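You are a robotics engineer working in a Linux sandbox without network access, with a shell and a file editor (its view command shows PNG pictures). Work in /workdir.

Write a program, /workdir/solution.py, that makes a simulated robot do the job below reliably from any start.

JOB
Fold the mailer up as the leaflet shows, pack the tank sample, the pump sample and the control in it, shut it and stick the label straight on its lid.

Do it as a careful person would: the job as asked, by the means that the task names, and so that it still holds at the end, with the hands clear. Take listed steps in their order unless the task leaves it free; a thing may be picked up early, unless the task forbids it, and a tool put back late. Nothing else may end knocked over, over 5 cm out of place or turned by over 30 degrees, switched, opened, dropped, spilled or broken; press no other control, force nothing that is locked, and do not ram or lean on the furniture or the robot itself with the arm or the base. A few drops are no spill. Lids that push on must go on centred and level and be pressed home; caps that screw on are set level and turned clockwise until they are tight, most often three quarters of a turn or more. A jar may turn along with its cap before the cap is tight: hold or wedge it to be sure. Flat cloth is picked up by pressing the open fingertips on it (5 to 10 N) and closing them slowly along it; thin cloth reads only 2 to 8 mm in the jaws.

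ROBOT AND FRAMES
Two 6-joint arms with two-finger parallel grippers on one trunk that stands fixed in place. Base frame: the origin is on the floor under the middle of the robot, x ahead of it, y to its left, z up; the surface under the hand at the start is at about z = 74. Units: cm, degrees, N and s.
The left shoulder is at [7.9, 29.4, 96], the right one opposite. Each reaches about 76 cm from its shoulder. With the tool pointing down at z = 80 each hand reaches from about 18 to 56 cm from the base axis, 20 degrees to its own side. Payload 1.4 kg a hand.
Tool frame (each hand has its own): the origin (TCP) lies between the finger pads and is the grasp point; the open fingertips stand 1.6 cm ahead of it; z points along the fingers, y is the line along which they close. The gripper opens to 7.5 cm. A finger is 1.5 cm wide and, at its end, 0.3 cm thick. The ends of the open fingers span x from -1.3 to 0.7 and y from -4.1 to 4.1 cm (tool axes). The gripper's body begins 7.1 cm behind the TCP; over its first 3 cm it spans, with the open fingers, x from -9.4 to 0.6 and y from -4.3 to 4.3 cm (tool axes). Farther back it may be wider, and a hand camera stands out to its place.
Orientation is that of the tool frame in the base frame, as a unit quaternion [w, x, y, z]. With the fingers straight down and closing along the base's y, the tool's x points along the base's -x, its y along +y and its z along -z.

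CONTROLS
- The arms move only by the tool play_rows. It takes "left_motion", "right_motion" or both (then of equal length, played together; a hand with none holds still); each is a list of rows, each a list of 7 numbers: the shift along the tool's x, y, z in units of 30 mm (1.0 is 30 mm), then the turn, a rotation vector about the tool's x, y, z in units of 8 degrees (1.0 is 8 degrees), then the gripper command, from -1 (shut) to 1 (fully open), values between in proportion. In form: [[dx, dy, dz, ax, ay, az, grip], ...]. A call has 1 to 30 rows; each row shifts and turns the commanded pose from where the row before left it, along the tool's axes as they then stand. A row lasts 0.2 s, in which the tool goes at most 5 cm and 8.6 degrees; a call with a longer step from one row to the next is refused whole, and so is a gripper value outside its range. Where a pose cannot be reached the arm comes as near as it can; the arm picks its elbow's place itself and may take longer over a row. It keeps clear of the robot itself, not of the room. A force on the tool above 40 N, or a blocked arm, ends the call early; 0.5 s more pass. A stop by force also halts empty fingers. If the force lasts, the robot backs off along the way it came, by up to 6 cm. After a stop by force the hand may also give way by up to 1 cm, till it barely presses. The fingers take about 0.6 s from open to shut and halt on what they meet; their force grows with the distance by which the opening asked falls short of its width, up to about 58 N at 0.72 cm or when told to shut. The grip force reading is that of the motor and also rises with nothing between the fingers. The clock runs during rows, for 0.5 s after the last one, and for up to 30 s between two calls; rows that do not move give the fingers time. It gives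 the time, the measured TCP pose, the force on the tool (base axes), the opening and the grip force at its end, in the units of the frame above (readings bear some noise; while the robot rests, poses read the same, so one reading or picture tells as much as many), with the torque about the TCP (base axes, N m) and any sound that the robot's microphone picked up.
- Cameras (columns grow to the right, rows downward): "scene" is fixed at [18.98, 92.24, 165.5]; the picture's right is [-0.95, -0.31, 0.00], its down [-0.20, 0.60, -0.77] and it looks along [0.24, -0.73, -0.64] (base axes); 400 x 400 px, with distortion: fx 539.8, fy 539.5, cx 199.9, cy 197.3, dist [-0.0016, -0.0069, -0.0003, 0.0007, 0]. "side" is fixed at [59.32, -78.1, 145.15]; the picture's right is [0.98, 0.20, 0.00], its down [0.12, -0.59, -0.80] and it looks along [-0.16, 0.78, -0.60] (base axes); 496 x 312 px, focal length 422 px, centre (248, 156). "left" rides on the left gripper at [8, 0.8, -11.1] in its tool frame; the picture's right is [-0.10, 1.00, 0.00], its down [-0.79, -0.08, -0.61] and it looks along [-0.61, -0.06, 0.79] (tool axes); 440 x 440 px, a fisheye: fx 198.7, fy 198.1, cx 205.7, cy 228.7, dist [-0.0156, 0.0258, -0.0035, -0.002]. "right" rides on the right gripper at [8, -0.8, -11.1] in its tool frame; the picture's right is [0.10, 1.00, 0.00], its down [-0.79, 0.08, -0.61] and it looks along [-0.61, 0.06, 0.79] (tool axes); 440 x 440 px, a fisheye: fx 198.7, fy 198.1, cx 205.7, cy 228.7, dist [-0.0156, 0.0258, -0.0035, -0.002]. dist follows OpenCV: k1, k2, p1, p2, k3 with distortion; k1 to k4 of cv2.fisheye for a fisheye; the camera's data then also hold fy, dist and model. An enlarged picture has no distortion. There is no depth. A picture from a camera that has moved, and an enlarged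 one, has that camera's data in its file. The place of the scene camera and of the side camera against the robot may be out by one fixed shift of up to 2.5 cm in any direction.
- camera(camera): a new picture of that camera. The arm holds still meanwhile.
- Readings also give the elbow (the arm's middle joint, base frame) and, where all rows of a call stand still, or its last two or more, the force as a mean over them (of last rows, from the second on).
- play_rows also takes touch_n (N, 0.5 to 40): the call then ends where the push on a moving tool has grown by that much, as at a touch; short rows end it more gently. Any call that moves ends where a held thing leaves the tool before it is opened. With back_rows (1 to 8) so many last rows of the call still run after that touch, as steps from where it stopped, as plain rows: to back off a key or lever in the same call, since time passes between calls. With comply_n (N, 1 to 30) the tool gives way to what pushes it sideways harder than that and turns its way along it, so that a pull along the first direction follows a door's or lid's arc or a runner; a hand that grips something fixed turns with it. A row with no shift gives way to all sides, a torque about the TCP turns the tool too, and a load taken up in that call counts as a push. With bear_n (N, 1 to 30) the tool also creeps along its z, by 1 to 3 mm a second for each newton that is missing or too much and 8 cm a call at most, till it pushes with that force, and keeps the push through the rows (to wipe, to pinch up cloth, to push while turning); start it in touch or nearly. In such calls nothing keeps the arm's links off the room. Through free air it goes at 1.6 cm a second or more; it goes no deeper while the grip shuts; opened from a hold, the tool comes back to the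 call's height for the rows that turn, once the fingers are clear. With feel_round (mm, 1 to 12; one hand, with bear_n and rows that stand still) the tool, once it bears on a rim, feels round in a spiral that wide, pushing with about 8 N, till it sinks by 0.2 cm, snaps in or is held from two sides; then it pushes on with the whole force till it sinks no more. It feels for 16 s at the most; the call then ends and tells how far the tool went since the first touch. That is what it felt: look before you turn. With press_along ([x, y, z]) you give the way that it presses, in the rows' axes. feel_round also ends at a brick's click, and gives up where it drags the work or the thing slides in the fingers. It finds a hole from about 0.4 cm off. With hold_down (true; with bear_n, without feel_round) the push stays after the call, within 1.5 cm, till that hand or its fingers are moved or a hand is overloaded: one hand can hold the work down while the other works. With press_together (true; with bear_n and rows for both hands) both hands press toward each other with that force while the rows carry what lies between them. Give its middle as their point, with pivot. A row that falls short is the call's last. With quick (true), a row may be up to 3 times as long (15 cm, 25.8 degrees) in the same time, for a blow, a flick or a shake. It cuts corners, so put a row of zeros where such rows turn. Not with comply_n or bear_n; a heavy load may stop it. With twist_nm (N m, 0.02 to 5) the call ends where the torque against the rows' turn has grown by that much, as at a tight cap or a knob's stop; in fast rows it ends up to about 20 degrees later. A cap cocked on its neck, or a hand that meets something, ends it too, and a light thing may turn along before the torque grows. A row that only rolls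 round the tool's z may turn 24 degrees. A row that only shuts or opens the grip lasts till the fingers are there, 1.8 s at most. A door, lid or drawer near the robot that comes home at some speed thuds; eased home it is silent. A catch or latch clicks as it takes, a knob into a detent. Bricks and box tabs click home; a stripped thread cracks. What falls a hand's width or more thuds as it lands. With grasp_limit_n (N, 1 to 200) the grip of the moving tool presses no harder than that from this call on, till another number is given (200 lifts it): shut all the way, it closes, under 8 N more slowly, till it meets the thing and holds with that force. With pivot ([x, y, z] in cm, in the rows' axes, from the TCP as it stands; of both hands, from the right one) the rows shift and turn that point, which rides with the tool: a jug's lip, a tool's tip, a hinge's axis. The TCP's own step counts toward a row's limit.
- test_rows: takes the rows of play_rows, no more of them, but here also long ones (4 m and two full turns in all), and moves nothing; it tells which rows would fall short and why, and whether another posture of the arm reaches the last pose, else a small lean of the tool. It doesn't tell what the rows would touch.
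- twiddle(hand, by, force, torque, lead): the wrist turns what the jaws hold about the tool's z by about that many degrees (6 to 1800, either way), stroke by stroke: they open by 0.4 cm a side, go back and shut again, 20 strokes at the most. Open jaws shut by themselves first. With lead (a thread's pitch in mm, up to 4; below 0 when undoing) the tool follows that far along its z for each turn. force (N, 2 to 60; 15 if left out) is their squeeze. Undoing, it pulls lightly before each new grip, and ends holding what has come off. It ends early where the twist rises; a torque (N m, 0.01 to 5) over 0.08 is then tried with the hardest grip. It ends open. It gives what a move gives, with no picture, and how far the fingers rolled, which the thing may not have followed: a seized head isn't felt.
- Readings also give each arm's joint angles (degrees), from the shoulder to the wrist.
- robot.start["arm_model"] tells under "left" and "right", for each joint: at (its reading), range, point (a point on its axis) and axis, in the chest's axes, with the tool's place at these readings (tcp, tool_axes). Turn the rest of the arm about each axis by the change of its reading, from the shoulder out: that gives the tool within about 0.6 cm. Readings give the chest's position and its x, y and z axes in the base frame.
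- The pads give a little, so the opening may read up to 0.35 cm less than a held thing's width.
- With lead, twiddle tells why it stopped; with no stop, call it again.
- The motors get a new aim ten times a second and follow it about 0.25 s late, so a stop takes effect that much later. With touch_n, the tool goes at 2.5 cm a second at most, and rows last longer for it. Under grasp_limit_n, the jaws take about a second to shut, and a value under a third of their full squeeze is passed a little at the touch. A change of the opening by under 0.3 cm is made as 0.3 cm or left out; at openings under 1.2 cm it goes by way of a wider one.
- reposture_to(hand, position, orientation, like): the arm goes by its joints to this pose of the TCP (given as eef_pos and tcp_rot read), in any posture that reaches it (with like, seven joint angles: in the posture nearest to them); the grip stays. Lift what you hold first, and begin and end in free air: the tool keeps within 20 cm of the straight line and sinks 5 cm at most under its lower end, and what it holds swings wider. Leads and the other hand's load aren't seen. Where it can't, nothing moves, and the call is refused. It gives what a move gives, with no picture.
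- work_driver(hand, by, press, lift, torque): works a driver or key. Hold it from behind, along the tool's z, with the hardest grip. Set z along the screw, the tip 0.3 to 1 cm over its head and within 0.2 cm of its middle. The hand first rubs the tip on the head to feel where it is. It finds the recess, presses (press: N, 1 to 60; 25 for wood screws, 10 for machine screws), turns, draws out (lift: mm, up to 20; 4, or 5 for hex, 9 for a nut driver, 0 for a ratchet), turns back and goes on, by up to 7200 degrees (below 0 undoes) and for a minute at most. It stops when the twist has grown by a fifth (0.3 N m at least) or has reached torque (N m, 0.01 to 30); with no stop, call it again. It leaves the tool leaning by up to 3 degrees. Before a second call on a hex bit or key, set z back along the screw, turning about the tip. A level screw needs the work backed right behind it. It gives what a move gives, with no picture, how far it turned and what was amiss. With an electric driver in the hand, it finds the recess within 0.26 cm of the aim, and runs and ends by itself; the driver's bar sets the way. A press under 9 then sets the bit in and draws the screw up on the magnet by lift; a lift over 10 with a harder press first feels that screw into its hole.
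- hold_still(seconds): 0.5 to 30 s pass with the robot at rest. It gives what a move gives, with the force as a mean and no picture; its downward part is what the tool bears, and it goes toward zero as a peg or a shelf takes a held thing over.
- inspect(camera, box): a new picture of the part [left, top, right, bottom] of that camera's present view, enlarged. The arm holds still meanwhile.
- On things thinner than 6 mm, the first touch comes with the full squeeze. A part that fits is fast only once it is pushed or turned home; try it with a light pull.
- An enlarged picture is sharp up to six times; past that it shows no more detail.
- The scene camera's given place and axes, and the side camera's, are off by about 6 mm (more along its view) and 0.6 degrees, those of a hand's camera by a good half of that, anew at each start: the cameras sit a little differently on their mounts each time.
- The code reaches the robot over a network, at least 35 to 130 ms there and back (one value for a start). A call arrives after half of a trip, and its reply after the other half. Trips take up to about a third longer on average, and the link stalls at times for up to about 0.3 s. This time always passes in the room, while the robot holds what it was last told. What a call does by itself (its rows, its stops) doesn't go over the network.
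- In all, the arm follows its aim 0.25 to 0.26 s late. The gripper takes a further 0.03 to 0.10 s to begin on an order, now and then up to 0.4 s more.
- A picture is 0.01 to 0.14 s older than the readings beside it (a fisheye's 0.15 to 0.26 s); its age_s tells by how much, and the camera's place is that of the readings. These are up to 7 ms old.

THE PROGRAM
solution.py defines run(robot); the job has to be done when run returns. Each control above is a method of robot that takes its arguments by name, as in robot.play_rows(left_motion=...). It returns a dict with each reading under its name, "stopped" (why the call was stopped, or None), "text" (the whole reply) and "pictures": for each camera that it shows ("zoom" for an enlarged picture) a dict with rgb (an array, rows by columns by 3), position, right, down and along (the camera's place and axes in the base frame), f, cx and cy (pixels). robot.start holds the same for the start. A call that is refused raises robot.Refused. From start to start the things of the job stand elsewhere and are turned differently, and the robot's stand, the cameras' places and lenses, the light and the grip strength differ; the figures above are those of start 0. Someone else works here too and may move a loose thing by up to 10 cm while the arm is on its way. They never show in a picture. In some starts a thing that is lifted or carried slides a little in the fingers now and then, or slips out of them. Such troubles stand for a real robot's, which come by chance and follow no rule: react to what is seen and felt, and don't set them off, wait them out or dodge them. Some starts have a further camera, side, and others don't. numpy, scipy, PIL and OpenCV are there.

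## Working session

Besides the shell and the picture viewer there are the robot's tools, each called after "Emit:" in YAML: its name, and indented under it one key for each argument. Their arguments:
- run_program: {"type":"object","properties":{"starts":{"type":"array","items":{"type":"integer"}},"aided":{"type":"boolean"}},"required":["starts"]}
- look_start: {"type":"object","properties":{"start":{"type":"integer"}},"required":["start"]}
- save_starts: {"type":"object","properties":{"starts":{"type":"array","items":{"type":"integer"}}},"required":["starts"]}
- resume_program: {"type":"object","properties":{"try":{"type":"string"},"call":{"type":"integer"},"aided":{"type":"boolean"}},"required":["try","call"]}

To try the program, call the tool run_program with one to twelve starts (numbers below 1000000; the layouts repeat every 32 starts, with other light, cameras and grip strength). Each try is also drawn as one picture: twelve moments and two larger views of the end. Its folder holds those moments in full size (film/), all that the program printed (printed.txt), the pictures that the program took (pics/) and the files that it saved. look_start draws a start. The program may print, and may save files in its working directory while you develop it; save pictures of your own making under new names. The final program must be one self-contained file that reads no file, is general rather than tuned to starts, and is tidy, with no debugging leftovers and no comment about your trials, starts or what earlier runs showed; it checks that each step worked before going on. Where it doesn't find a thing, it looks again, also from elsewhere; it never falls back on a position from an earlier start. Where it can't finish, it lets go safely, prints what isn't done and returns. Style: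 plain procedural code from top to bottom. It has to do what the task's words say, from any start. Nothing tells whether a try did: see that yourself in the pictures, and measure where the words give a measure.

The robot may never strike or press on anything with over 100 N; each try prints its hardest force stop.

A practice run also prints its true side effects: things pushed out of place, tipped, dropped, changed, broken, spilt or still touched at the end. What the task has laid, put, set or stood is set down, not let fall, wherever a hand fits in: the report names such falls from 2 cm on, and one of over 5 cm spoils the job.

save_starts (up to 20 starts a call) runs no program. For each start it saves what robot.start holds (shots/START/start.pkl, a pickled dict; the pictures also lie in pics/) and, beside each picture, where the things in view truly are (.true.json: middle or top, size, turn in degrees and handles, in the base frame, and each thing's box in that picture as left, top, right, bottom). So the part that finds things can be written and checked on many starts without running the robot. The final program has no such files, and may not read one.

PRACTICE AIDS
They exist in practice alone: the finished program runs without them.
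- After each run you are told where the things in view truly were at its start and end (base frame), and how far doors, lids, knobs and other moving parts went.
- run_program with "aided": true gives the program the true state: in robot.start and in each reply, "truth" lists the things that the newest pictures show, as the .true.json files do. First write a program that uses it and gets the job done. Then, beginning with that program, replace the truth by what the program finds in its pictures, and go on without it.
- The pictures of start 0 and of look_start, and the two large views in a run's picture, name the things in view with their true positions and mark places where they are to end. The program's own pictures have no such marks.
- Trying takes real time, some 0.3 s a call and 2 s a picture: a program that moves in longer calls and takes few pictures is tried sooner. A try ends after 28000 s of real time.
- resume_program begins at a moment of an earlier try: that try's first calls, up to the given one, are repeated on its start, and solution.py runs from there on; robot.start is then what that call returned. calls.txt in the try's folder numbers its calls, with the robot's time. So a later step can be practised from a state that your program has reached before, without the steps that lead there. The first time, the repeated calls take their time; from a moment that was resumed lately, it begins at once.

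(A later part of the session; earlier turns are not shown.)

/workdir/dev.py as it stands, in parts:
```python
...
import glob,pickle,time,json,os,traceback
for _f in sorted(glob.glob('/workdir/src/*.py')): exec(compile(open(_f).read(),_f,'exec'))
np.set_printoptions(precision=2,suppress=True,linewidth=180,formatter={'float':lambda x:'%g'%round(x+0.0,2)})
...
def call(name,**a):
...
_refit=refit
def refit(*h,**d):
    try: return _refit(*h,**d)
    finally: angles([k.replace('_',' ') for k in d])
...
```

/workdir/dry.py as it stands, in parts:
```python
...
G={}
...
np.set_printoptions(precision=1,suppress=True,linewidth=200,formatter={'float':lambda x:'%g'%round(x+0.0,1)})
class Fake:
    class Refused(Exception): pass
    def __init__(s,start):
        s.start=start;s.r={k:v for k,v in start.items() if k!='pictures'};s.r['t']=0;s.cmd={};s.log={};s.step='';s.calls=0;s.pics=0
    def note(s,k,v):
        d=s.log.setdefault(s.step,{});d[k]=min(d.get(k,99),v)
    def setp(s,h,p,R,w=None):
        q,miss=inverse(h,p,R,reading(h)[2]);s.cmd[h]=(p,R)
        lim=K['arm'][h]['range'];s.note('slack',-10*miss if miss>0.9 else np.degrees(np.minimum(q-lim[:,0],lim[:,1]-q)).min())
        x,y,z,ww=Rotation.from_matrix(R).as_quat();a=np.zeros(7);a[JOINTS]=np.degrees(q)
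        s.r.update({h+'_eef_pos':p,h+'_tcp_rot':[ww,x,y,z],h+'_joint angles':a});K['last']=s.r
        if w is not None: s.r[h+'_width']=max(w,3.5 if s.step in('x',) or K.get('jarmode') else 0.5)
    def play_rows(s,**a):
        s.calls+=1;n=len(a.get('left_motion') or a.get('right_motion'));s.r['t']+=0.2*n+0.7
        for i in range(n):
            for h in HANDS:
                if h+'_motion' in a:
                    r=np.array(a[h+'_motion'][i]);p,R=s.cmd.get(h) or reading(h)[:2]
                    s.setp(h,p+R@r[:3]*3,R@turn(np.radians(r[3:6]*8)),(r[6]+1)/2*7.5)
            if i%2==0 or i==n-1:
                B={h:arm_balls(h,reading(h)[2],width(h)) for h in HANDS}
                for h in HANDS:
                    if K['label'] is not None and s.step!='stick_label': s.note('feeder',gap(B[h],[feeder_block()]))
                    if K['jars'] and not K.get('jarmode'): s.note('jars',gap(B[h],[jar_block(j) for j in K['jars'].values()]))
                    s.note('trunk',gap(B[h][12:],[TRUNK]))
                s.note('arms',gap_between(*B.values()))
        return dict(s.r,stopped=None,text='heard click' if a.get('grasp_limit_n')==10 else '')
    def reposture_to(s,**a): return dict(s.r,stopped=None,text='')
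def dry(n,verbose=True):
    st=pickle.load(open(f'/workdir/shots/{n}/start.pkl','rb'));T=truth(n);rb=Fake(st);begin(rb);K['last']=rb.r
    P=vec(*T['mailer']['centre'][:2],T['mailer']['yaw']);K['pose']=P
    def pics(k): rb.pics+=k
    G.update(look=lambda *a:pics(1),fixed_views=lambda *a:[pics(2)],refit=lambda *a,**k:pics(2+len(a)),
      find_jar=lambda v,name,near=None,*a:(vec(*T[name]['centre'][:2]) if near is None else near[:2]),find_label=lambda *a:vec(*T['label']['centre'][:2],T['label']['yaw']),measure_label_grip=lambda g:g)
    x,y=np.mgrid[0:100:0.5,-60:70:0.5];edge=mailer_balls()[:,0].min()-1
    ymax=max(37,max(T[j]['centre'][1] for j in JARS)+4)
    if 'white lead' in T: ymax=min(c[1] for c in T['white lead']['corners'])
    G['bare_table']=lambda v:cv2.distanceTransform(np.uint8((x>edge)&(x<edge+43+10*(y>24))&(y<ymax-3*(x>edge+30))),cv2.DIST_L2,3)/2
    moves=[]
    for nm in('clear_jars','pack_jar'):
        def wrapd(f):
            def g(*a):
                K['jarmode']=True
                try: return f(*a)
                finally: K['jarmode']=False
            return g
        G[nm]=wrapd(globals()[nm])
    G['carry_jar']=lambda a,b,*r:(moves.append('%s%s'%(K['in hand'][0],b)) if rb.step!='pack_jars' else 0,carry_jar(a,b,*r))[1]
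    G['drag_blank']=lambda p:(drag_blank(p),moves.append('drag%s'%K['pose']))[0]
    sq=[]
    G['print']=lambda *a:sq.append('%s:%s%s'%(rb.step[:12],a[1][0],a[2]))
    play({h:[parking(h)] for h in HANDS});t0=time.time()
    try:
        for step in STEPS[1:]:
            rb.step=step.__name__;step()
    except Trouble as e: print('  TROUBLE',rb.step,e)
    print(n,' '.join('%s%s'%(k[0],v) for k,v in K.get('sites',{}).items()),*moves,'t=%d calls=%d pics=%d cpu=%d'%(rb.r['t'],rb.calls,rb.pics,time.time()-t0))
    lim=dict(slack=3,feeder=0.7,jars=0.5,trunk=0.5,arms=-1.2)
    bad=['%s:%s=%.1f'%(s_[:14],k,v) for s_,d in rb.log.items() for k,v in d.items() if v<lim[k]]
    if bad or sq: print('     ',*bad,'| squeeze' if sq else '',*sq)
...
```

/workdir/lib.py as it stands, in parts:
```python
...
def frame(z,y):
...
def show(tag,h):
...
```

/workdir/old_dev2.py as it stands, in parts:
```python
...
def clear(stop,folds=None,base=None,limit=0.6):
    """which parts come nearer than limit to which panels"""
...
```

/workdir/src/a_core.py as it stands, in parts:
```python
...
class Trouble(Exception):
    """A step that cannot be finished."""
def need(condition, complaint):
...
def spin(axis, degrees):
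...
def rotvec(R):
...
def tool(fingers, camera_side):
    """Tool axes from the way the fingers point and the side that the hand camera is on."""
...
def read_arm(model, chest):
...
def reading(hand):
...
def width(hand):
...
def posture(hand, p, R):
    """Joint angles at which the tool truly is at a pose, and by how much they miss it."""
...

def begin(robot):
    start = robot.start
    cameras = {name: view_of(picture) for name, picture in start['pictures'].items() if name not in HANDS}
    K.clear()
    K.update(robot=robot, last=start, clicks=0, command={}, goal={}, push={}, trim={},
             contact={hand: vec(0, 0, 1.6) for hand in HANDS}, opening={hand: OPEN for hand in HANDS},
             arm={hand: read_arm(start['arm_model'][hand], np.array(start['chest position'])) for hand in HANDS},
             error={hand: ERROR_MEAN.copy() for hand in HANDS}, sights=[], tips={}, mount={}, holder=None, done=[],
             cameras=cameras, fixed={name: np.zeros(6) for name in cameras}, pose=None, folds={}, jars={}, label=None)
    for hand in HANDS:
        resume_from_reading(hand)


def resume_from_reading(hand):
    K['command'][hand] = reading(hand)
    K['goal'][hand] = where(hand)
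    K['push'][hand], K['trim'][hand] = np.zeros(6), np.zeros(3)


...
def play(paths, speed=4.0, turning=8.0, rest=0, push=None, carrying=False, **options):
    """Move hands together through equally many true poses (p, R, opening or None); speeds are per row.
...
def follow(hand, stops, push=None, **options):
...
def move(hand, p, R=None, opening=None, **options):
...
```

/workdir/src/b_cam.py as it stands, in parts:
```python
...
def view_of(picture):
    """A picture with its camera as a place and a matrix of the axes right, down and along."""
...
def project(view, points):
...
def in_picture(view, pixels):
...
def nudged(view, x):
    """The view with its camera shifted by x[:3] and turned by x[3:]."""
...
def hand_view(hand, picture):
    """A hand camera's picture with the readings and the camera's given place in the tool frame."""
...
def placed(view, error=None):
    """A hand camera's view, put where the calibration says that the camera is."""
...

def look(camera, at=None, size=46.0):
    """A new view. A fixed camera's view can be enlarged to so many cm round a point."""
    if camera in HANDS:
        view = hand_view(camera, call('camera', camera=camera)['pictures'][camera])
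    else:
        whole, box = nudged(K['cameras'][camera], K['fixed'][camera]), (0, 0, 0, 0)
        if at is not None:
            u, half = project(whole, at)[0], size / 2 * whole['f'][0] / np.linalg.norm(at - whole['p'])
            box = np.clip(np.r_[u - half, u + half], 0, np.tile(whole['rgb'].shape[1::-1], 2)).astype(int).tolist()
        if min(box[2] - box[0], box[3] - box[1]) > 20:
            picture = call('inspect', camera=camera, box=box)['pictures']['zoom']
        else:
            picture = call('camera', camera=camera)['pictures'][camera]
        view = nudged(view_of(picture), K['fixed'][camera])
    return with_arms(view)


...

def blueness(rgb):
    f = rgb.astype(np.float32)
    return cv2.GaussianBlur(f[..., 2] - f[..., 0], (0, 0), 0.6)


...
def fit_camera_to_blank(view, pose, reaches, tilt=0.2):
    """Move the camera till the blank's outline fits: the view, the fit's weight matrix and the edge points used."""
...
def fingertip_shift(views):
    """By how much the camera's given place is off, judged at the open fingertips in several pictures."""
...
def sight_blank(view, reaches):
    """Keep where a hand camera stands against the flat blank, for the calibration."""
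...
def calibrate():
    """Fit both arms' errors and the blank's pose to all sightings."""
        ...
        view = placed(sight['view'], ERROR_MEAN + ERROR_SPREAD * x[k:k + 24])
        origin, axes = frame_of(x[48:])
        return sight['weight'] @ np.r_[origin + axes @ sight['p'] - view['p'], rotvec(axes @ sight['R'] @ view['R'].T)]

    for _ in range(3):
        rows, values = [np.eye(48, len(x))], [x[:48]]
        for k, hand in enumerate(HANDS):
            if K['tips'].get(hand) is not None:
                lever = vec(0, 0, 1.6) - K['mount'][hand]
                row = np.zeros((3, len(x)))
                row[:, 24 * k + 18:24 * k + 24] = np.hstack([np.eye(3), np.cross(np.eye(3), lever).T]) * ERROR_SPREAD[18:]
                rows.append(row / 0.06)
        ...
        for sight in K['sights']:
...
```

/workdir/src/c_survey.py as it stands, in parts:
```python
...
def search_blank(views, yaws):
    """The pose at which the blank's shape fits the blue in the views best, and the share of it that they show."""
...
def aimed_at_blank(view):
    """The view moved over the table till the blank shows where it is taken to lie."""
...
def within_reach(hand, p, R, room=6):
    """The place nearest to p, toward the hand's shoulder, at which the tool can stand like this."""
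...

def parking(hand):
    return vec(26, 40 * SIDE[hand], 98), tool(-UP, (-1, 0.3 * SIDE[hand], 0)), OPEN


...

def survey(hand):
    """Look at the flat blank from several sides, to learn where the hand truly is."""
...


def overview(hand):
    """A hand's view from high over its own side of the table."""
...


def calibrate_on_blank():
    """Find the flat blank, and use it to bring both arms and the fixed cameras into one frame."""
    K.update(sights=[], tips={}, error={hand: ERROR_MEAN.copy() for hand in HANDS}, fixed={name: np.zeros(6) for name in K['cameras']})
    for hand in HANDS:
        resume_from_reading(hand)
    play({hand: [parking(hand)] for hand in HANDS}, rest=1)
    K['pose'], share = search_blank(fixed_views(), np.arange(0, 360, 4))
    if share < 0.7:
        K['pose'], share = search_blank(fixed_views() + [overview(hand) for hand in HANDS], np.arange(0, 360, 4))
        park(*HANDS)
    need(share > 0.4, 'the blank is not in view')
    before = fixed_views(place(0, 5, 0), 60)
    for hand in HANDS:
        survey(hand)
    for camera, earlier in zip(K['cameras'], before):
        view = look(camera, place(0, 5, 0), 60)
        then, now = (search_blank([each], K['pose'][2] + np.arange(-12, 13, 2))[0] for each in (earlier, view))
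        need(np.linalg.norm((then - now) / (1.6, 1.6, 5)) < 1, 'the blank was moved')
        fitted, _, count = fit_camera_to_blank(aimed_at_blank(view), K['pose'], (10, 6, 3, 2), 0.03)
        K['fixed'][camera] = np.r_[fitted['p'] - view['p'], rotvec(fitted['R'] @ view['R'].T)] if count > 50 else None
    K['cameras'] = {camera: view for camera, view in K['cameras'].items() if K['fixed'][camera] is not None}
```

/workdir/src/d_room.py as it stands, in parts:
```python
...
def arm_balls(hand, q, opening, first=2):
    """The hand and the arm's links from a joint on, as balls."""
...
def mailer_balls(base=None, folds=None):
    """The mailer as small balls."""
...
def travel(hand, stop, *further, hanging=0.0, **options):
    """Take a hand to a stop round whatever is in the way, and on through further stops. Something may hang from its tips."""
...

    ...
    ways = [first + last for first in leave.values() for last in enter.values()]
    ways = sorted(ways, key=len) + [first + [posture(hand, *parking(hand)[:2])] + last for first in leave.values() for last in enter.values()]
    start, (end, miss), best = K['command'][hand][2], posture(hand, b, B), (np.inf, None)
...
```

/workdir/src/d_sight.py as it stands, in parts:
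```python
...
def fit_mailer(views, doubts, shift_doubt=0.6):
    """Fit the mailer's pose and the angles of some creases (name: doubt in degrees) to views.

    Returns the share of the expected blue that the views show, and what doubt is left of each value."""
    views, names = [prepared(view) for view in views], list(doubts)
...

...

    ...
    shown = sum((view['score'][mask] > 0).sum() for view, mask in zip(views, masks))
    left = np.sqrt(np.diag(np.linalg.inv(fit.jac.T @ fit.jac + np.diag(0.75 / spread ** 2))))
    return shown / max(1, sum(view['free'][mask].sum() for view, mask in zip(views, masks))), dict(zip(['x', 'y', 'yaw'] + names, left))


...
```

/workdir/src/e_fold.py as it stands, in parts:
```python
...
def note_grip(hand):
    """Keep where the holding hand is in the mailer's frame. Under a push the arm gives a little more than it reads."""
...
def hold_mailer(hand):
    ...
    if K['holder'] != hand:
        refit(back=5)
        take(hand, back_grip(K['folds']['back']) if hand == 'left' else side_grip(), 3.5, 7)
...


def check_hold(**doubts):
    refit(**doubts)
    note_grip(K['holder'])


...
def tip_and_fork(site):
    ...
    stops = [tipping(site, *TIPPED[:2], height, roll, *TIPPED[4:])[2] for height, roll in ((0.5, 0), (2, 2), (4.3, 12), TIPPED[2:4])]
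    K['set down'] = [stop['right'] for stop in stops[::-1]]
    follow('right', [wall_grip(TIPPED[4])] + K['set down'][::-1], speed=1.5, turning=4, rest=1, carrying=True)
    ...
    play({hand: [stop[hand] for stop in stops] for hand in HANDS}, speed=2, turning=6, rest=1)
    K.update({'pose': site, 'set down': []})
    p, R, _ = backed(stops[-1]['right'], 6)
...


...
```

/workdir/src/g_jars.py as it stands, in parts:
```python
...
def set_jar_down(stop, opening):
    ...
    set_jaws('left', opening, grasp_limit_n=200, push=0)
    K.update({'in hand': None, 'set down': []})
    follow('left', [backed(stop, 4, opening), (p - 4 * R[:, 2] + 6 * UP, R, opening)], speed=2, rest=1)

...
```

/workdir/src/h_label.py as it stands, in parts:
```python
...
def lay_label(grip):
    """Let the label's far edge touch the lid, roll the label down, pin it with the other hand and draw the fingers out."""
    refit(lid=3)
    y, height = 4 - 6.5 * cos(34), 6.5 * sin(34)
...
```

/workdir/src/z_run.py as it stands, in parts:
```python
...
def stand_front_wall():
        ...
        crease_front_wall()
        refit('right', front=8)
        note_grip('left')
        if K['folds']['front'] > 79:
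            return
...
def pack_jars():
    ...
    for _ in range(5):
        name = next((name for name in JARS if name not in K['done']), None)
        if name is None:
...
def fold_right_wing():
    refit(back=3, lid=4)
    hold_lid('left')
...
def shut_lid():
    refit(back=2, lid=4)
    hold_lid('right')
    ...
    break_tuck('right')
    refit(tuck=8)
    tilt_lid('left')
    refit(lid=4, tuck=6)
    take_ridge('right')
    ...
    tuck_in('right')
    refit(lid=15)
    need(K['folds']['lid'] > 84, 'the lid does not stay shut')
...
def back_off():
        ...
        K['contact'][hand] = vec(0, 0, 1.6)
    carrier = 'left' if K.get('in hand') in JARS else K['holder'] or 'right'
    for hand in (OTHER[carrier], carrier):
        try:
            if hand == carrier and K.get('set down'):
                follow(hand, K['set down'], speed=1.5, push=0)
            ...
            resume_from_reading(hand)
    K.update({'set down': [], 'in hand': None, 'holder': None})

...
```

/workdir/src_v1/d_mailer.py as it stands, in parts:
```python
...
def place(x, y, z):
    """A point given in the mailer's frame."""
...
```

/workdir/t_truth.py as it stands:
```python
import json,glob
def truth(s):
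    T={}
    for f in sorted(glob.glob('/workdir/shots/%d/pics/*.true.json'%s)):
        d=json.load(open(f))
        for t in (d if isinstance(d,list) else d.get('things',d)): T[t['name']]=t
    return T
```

```bash
cd /workdir; python - <<'EOF'
def sub(f,*pairs):
    s=open(f).read()
    for a,b in zip(pairs[::2],pairs[1::2]):
        assert s.count(a)==1,(f,a,s.count(a))
        s=s.replace(a,b)
    open(f,'w').write(s)
open('ed.py','w').write('''def sub(f,*pairs):
    f='/workdir/'+f if '/' in f or f in('dev.py','dry.py') else __import__('glob').glob('/workdir/src/'+f+'*')[0]
    s=open(f).read()
    for a,b in zip(pairs[::2],pairs[1::2]):
        assert s.count(a)==1,(f,a,s.count(a))
        s=s.replace(a,b)
    open(f,'w').write(s)
def cut(f,start,end,new):
    """replace from start up to (not including) end"""
    f=__import__('glob').glob('/workdir/src/'+f+'*')[0];s=open(f).read()
    assert s.count(start)==1,(f,start,s.count(start))
    i=s.index(start);j=len(s) if end is None else s.index(end,i+1)
    open(f,'w').write(s[:i]+new+s[j:])
''')
EOF
python - <<'EOF'
from ed import *
cut('a_','def begin(robot)','def resume_from_reading','''def begin(robot):
    start = robot.start
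    K.clear()
    K.update(robot=robot, last=start, clicks=0, command={}, goal={}, push={}, trim={},
             contact={hand: vec(0, 0, 1.6) for hand in HANDS}, opening={hand: OPEN for hand in HANDS},
             arm={hand: read_arm(start['arm_model'][hand], np.array(start['chest position'])) for hand in HANDS},
             error={hand: ERROR_MEAN.copy() for hand in HANDS}, sights=[], tips={},
             pose=None, folds={}, jars={}, label=None, holder=None, load=None, way_down=[], packed=[])
    K['cameras'] = {name: hand_view(name, picture) if name in HANDS else view_of(picture) for name, picture in start['pictures'].items()}
    K['fixed'] = {name: np.zeros(6) for name in K['cameras'] if name not in HANDS}
    for hand in HANDS:
        resume_from_reading(hand)


''')
cut('b_','def look(camera','def blueness','''def aim_of(camera):
    """A camera as it now stands, with an old picture."""
    view = K['cameras'][camera]
    return with_arms(placed(dict(view, reading=reading(camera))) if camera in HANDS else nudged(view, K['fixed'][camera]))


def look(camera, at=None, size=46.0):
    """A new view. A fixed camera's view can be enlarged to so many cm round a point."""
    if camera in HANDS:
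        return with_arms(hand_view(camera, call('camera', camera=camera)['pictures'][camera]))
    whole, box = aim_of(camera), (0, 0, 0, 0)
    if at is not None:
        u, half = project(whole, at)[0], size / 2 * whole['f'][0] / np.linalg.norm(at - whole['p'])
        box = np.clip(np.r_[u - half, u + half], 0, np.tile(whole['rgb'].shape[1::-1], 2)).astype(int).tolist()
    if min(box[2] - box[0], box[3] - box[1]) > 20:
        picture = call('inspect', camera=camera, box=box)['pictures']['zoom']
    else:
        picture = call('camera', camera=camera)['pictures'][camera]
    return with_arms(nudged(view_of(picture), K['fixed'][camera]))


def with_arms(view):
    return dict(view, arms=np.vstack([arm_balls(hand, reading(hand)[2], width(hand), 1) for hand in HANDS]))


def share_shown(view, points):
    """The share of some points that is in a view's picture and not behind an arm."""
    sights, balls, radii = points - view['p'], view['arms'][:, :3] - view['p'], view['arms'][:, 3]
    distances, ball_distances = np.linalg.norm(sights, axis=1)[:, None], np.linalg.norm(balls, axis=1)
    along = sights / distances @ balls.T
    behind = (ball_distances ** 2 - along ** 2 < radii ** 2) & (along > 0) & (along < distances) & (ball_distances > radii + 2)
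    return (in_picture(view, project(view, points)) & ~behind.any(1)).mean()


def fixed_views(at=None, size=46.0):
    return [look(camera, at, size) for camera in K['fixed']]


def showing(points):
    """The cameras that show a good part of some points, each with its share. A hand that pushes is too bent to measure with."""
    cameras = list(K['fixed']) + [hand for hand in HANDS if not K['push'][hand].any() and hand != K['holder']]
    shares = {camera: share_shown(aim_of(camera), points) for camera in cameras}
    return {camera: share for camera, share in shares.items() if share > 0.25}


def views_of(points, margin=8.0):
    middle = (points.min(0) + points.max(0)) / 2
    return [look(camera, middle, 2 * np.linalg.norm(points - middle, axis=1).max() + margin) for camera in showing(points)]


''')
sub('b_',"- K['mount'][hand]","- K['cameras'][hand]['mount'][0]")
cut('c_','def parking','def survey','''def parking(hand, swing=None):
    """The stop at which a hand waits, with its arm swung out to the side by so many degrees."""
    out, foot = spin(UP, SIDE[hand] * (K['swing'][hand] if swing is None else swing)), vec(8, 29.5 * SIDE[hand], 98)
    return foot + out @ vec(18, 10.5 * SIDE[hand], 0), out @ tool(-UP, (-1, 0.3 * SIDE[hand], 0)), OPEN


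def best_swing(hand):
    """The swing at which a waiting arm hides least of the table from the fixed cameras."""
    table = np.mgrid[28:64:4.0, -30:35:4.0, TABLE:TABLE + 7:6.0].reshape(3, -1).T

    def shown(swing):
        arms = arm_balls(hand, posture(hand, *parking(hand, swing)[:2])[0], OPEN, 1)
        return sum(share_shown(dict(aim_of(camera), arms=arms), table) for camera in K['fixed']) - 0.001 * swing

    return max((0, 25, 50, 75), key=shown)


def park(*hands):
    for hand in hands:
        if np.linalg.norm(K['goal'][hand][0] - parking(hand)[0]) > 1:
            travel(hand, parking(hand), rest=1)


def way_out(hand):
    """Stops by which a hand that is high over the table goes to wait."""
    return [parking(hand, swing) for swing in np.linspace(0, K['swing'][hand], 3)]


''')
cut('c_','def survey','def overview','''# Stands of a hand over the blank: the fingers' lean ahead and inward, the camera's azimuth and the height.
STANDS = ((0.1, 0.1, 170, 17), (0.7, 0.1, 180, 13), (0.5, 0.7, 130, 13), (0, 0.9, 90, 13), (0, 0.1, 95, 13), (0.3, 0.4, 215, 13))


def survey(hand, stands):
    """Look at the flat blank from several sides, to learn where the hand truly is."""
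    side, views, count = SIDE[hand], [], len(K['sights'])
    follow(hand, way_out(hand)[::-1])
    for ahead, inward, azimuth, height in stands:
        R = tool((ahead, -side * inward, -1), (cos(azimuth), side * sin(azimuth), 0))
        p = within_reach(hand, 0.6 * place(0, 3, 0) + 0.4 * vec(43, 0, TABLE) + vec(-3, 3 * side, height), R)
        if p is None or not move(hand, p, R, OPEN, rest=1):
            continue
        views.append(look(hand))
        if sight_blank(aimed_at_blank(views[-1]), (16, 10, 6, 3, 2)):
            calibrate()
    if len(views) > 3:
        K['tips'][hand] = fingertip_shift(views)
        calibrate()
    follow(hand, way_out(hand), rest=1)
    need(len(K['sights']) - count >= 0.6 * len(stands), f'the {hand} camera does not make out the blank')


''')
cut('c_','def calibrate_on_blank',None,'''def calibrate_on_blank():
    """Find the flat blank, and use it to bring both arms and the fixed cameras into one frame."""
    K.update(sights=[], tips={}, error={hand: ERROR_MEAN.copy() for hand in HANDS}, swing={hand: best_swing(hand) for hand in HANDS})
    for hand in HANDS:
        resume_from_reading(hand)
    play({hand: way_out(hand) for hand in HANDS}, rest=1)
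    views = fixed_views()
    K['pose'], share = search_blank(views, np.arange(0, 360, 4))
    if share < 0.7:
        K['pose'], share = search_blank(views + [overview(hand) for hand in HANDS], np.arange(0, 360, 4))
        park(*HANDS)
    need(share > 0.4, 'the blank is not in view')
    for hand, stands in (('left', STANDS[1:]), ('right', STANDS), ('left', STANDS[:1])):
        survey(hand, stands)
    need(max(sight['misfit'] for sight in K['sights']) < 5, 'the blank did not lie still')
    for camera in list(K['fixed']):
        view = look(camera, place(0, 5, 0), 60)
        fitted, _, count = fit_camera_to_blank(aimed_at_blank(view), K['pose'], (10, 6, 3, 2), 0.03)
        K['fixed'][camera] = np.r_[fitted['p'] - view['p'], rotvec(fitted['R'] @ view['R'].T)]
        if count < 50:
            del K['fixed'][camera]
''')
sub('d_room',"[posture(hand, *parking(hand)[:2])]","[posture(hand, *parking(hand, 0)[:2])]")
cut('d_sight','def refit(',None,'''def peek(hand):
    """Take a free hand to where its camera has the mailer in view."""
    side = SIDE[hand]
    R = tool((0.25, -0.35 * side, -1), (-1, 0.8 * side, 0))
    travel(hand, (within_reach(hand, place(0, 0, 18) + vec(-5, 15 * side, 0), R), R, OPEN), rest=1)


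def refit(*free_hands, **doubts):
    """Look where the mailer is now, and at the creases named (with _ for a space). It may have been moved a good way.

    A free hand goes to look if the cameras show too little of it."""
    doubts = {name.replace('_', ' '): doubt for name, doubt in doubts.items()}
    pose, folds, points = K['pose'], dict(K['folds']), mailer_balls()[:, :3]
    if free_hands and sum(showing(points).values()) < 0.7:
        peek(free_hands[0])
    views = views_of(points)
    for shift_doubt in (0.8, 4.0, 6.0):
        K['pose'], K['folds'] = pose, dict(folds)
        if shift_doubt > 5:
            for hand in free_hands[:1]:
                peek(hand)
            views = fixed_views() + [look(hand) for hand in HANDS if hand in showing(points)]
        if views and shift_doubt > 1:
            fit_mailer(views, {}, shift_doubt)
        if views and fit_mailer(views, doubts, 0.8) > 0.86:
            return
    K['pose'], K['folds'] = pose, folds
    raise Trouble('the mailer does not look as it should')
''')
sub('d_sight','''    left = np.sqrt(np.diag(np.linalg.inv(fit.jac.T @ fit.jac + np.diag(0.75 / spread ** 2))))
''','',", dict(zip(['x', 'y', 'yaw'] + names, left))",'',"the views show, and what doubt is left of each value.","the views show.")
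import glob
for f in glob.glob('/workdir/src/*.py'):
    s=open(f).read()
    s=s.replace("K.update({'pose': site, 'set down': []})","K.update(pose=site, way_down=[])").replace("K.update({'in hand': None, 'set down': []})","K.update(load=None, way_down=[])").replace("K.update({'set down': [], 'in hand': None, 'holder': None})","K.update(way_down=[], load=None, holder=None)")
    s=s.replace("K.get('in hand')","K['load']").replace("K.get('set down')","K['way_down']").replace("'in hand'","'load'").replace("'set down'","'way_down'").replace("K['done']","K['packed']")
    open(f,'w').write(s)
sub('e_',"refit(back=5)","refit(hand, back=5)","def check_hold(**doubts):\n    refit(**doubts)","def check_hold(**doubts):\n    refit(OTHER[K['holder']], **doubts)")
sub('z_',"        refit('right', front=8)\n        note_grip('left')\n","        check_hold(front=8)\n","refit(back=3, lid=4)","refit('left', back=3, lid=4)","refit(back=2, lid=4)","refit('right', back=2, lid=4)","refit(tuck=8)","refit('right', tuck=8)","refit(lid=4, tuck=6)","refit('right', lid=4, tuck=6)","refit(lid=15)","refit('left', lid=15)")
sub('h_',"refit(lid=3)","refit('left', lid=3)")
sub('dry.py',"K['in hand']","K['load']","    play({h:[parking(h)] for h in HANDS})","    K['swing']={h:best_swing(h) for h in HANDS};play({h:way_out(h) for h in HANDS})","refit=lambda *a,**k:pics(2+len(a))","refit=fake_refit",
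"    G.update(look=","""    def fake_refit(*a,**k):
        pts=mailer_balls()[:,:3];s=sum(showing(pts).values())
        if a and s<0.7: peek(a[0]);s=sum(showing(pts).values());rb.peeks+=1
        rb.note('shown',s);pics(len(showing(pts)))
    rb.peeks=0
    if NOSIDE: del K['fixed']['side']
    G.update(look=""","lim=dict(","lim=dict(shown=0.6,","pics=%d cpu","pics=%d peeks=%d swing=%s cpu","rb.pics,time","rb.pics,rb.peeks,list(K['swing'].values()),time","class Fake","import os;NOSIDE=os.environ.get('NOSIDE')\nclass Fake")
EOF
export OMP_NUM_THREADS=1; (NOSIDE=1 python dry.py 0 2 5 26 > d1.txt 2>&1 &) ; python dry.py 6 15 31 19 2>&1; sleep 3; cat d1.txt
```

```text
6 w[40.5 2 -90] p[36 0 -100] r[39 4 -80] l[40.5 -2 -90] l[40.5 0 -90] c[52 28] drag[36 0 -100] t=625 calls=315 pics=112 peeks=0 swing=[0, 50] cpu=13
      fold_right_ear:feeder=0.4 pack_jars:slack=-334.0 pack_jars:arms=-2.0 fold_right_win:slack=-385.6 shut_lid:slack=-348.0 stick_label:trunk=0.4 
15 w[40.5 0 -90] p[34.5 -2 -90] r[40.5 2 -100] l[40.5 -2 -90] l[40.5 0 -90] drag[34.5 -2 -90] t=603 calls=304 pics=109 peeks=0 swing=[0, 25] cpu=13
      fold_right_sid:feeder=0.5 pack_jars:slack=-76.5 pack_jars:arms=-1.9 shut_lid:slack=2.7 stick_label:slack=0.1 
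31 w[40.5 0 -90] p[40.5 6 -60] r[40.5 0 -90] l[40.5 -2 -90] l[40.5 0 -90] drag[40.5 6 -60] t=593 calls=299 pics=107 peeks=0 swing=[50, 0] cpu=17
      lift_front_wal:slack=-302.5 raise_back_wal:slack=-356.5 stand_front_wa:slack=-344.3 stand_front_wa:trunk=-2.3 fold_right_ear:slack=-372.3 fold_right_ear:feeder=-0.4 fold_right_ear:trunk=-2.5 fold_right_sid:slack=-285.8 fold_right_sid:feeder=-0.3 fold_left_ears:slack=-349.8 fold_left_side:slack=-248.1 pack_jars:slack=-432.7 pack_jars:feeder=0.6 fold_right_win:slack=-426.1 fold_right_win:feeder=-0.4 shut_lid:slack=-461.5 shut_lid:feeder=0.0 shut_lid:trunk=0.2 shut_lid:arms=-3.9 stick_label:slack=-402.9 stick_label:trunk=-4.3 
19 w[40.5 10 -80] p[36 6 -110] r[34.5 8 -90] l[40.5 -2 -90] l[40.5 0 -90] drag[36 6 -110] t=604 calls=304 pics=104 peeks=0 swing=[0, 75] cpu=13
      stand_front_wa:trunk=-0.9 fold_right_ear:feeder=-0.0 fold_right_sid:trunk=0.1 fold_left_ears:feeder=-0.3 fold_left_side:feeder=-0.9 pack_jars:feeder=-0.5 pack_jars:arms=-1.9 shut_lid:slack=2.6 stick_label:trunk=0.4 
0 w[40.5 0 -90] p[36 -4 -90] r[40.5 2 -80] l[40.5 -2 -90] l[40.5 0 -90] p[52 26] t=596 calls=304 pics=78 peeks=0 swing=[50, 0] cpu=8
      lift_front_wal:slack=1.3 fold_right_ear:slack=0.1 pack_jars:arms=-2.0 shut_lid:slack=2.6 stick_label:trunk=0.4 
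2 w[40.5 0 -90] p[36 -4 -90] r[36 6 -80] l[40.5 -2 -90] l[40.5 0 -90] drag[36 -4 -90] t[52 26] t=614 calls=315 pics=83 peeks=1 swing=[0, 50] cpu=10
      stand_front_wa:trunk=0.3 pack_jars:arms=-2.0 shut_lid:slack=2.6 stick_label:trunk=0.4 
5 w[37.5 0 -90] p[33 0 -80] r[37.5 10 -70] l[40.5 -2 -90] l[40.5 0 -90] drag[33 0 -80] t=604 calls=305 pics=83 peeks=1 swing=[0, 50] cpu=11
      raise_back_wal:trunk=-0.2 pack_jars:arms=-2.0 shut_lid:slack=2.7 stick_label:trunk=0.4 
26 w[40.5 0 -90] p[36 -4 -90] r[40.5 2 -100] l[40.5 -2 -90] l[40.5 0 -90] drag[36 -4 -90] t[44 30] t=608 calls=311 pics=83 peeks=0 swing=[0, 50] cpu=11
      fold_right_sid:jars=-0.1 fold_left_ears:jars=-0.8 pack_jars:arms=-1.9 shut_lid:slack=2.6 stick_label:trunk=0.4 
```

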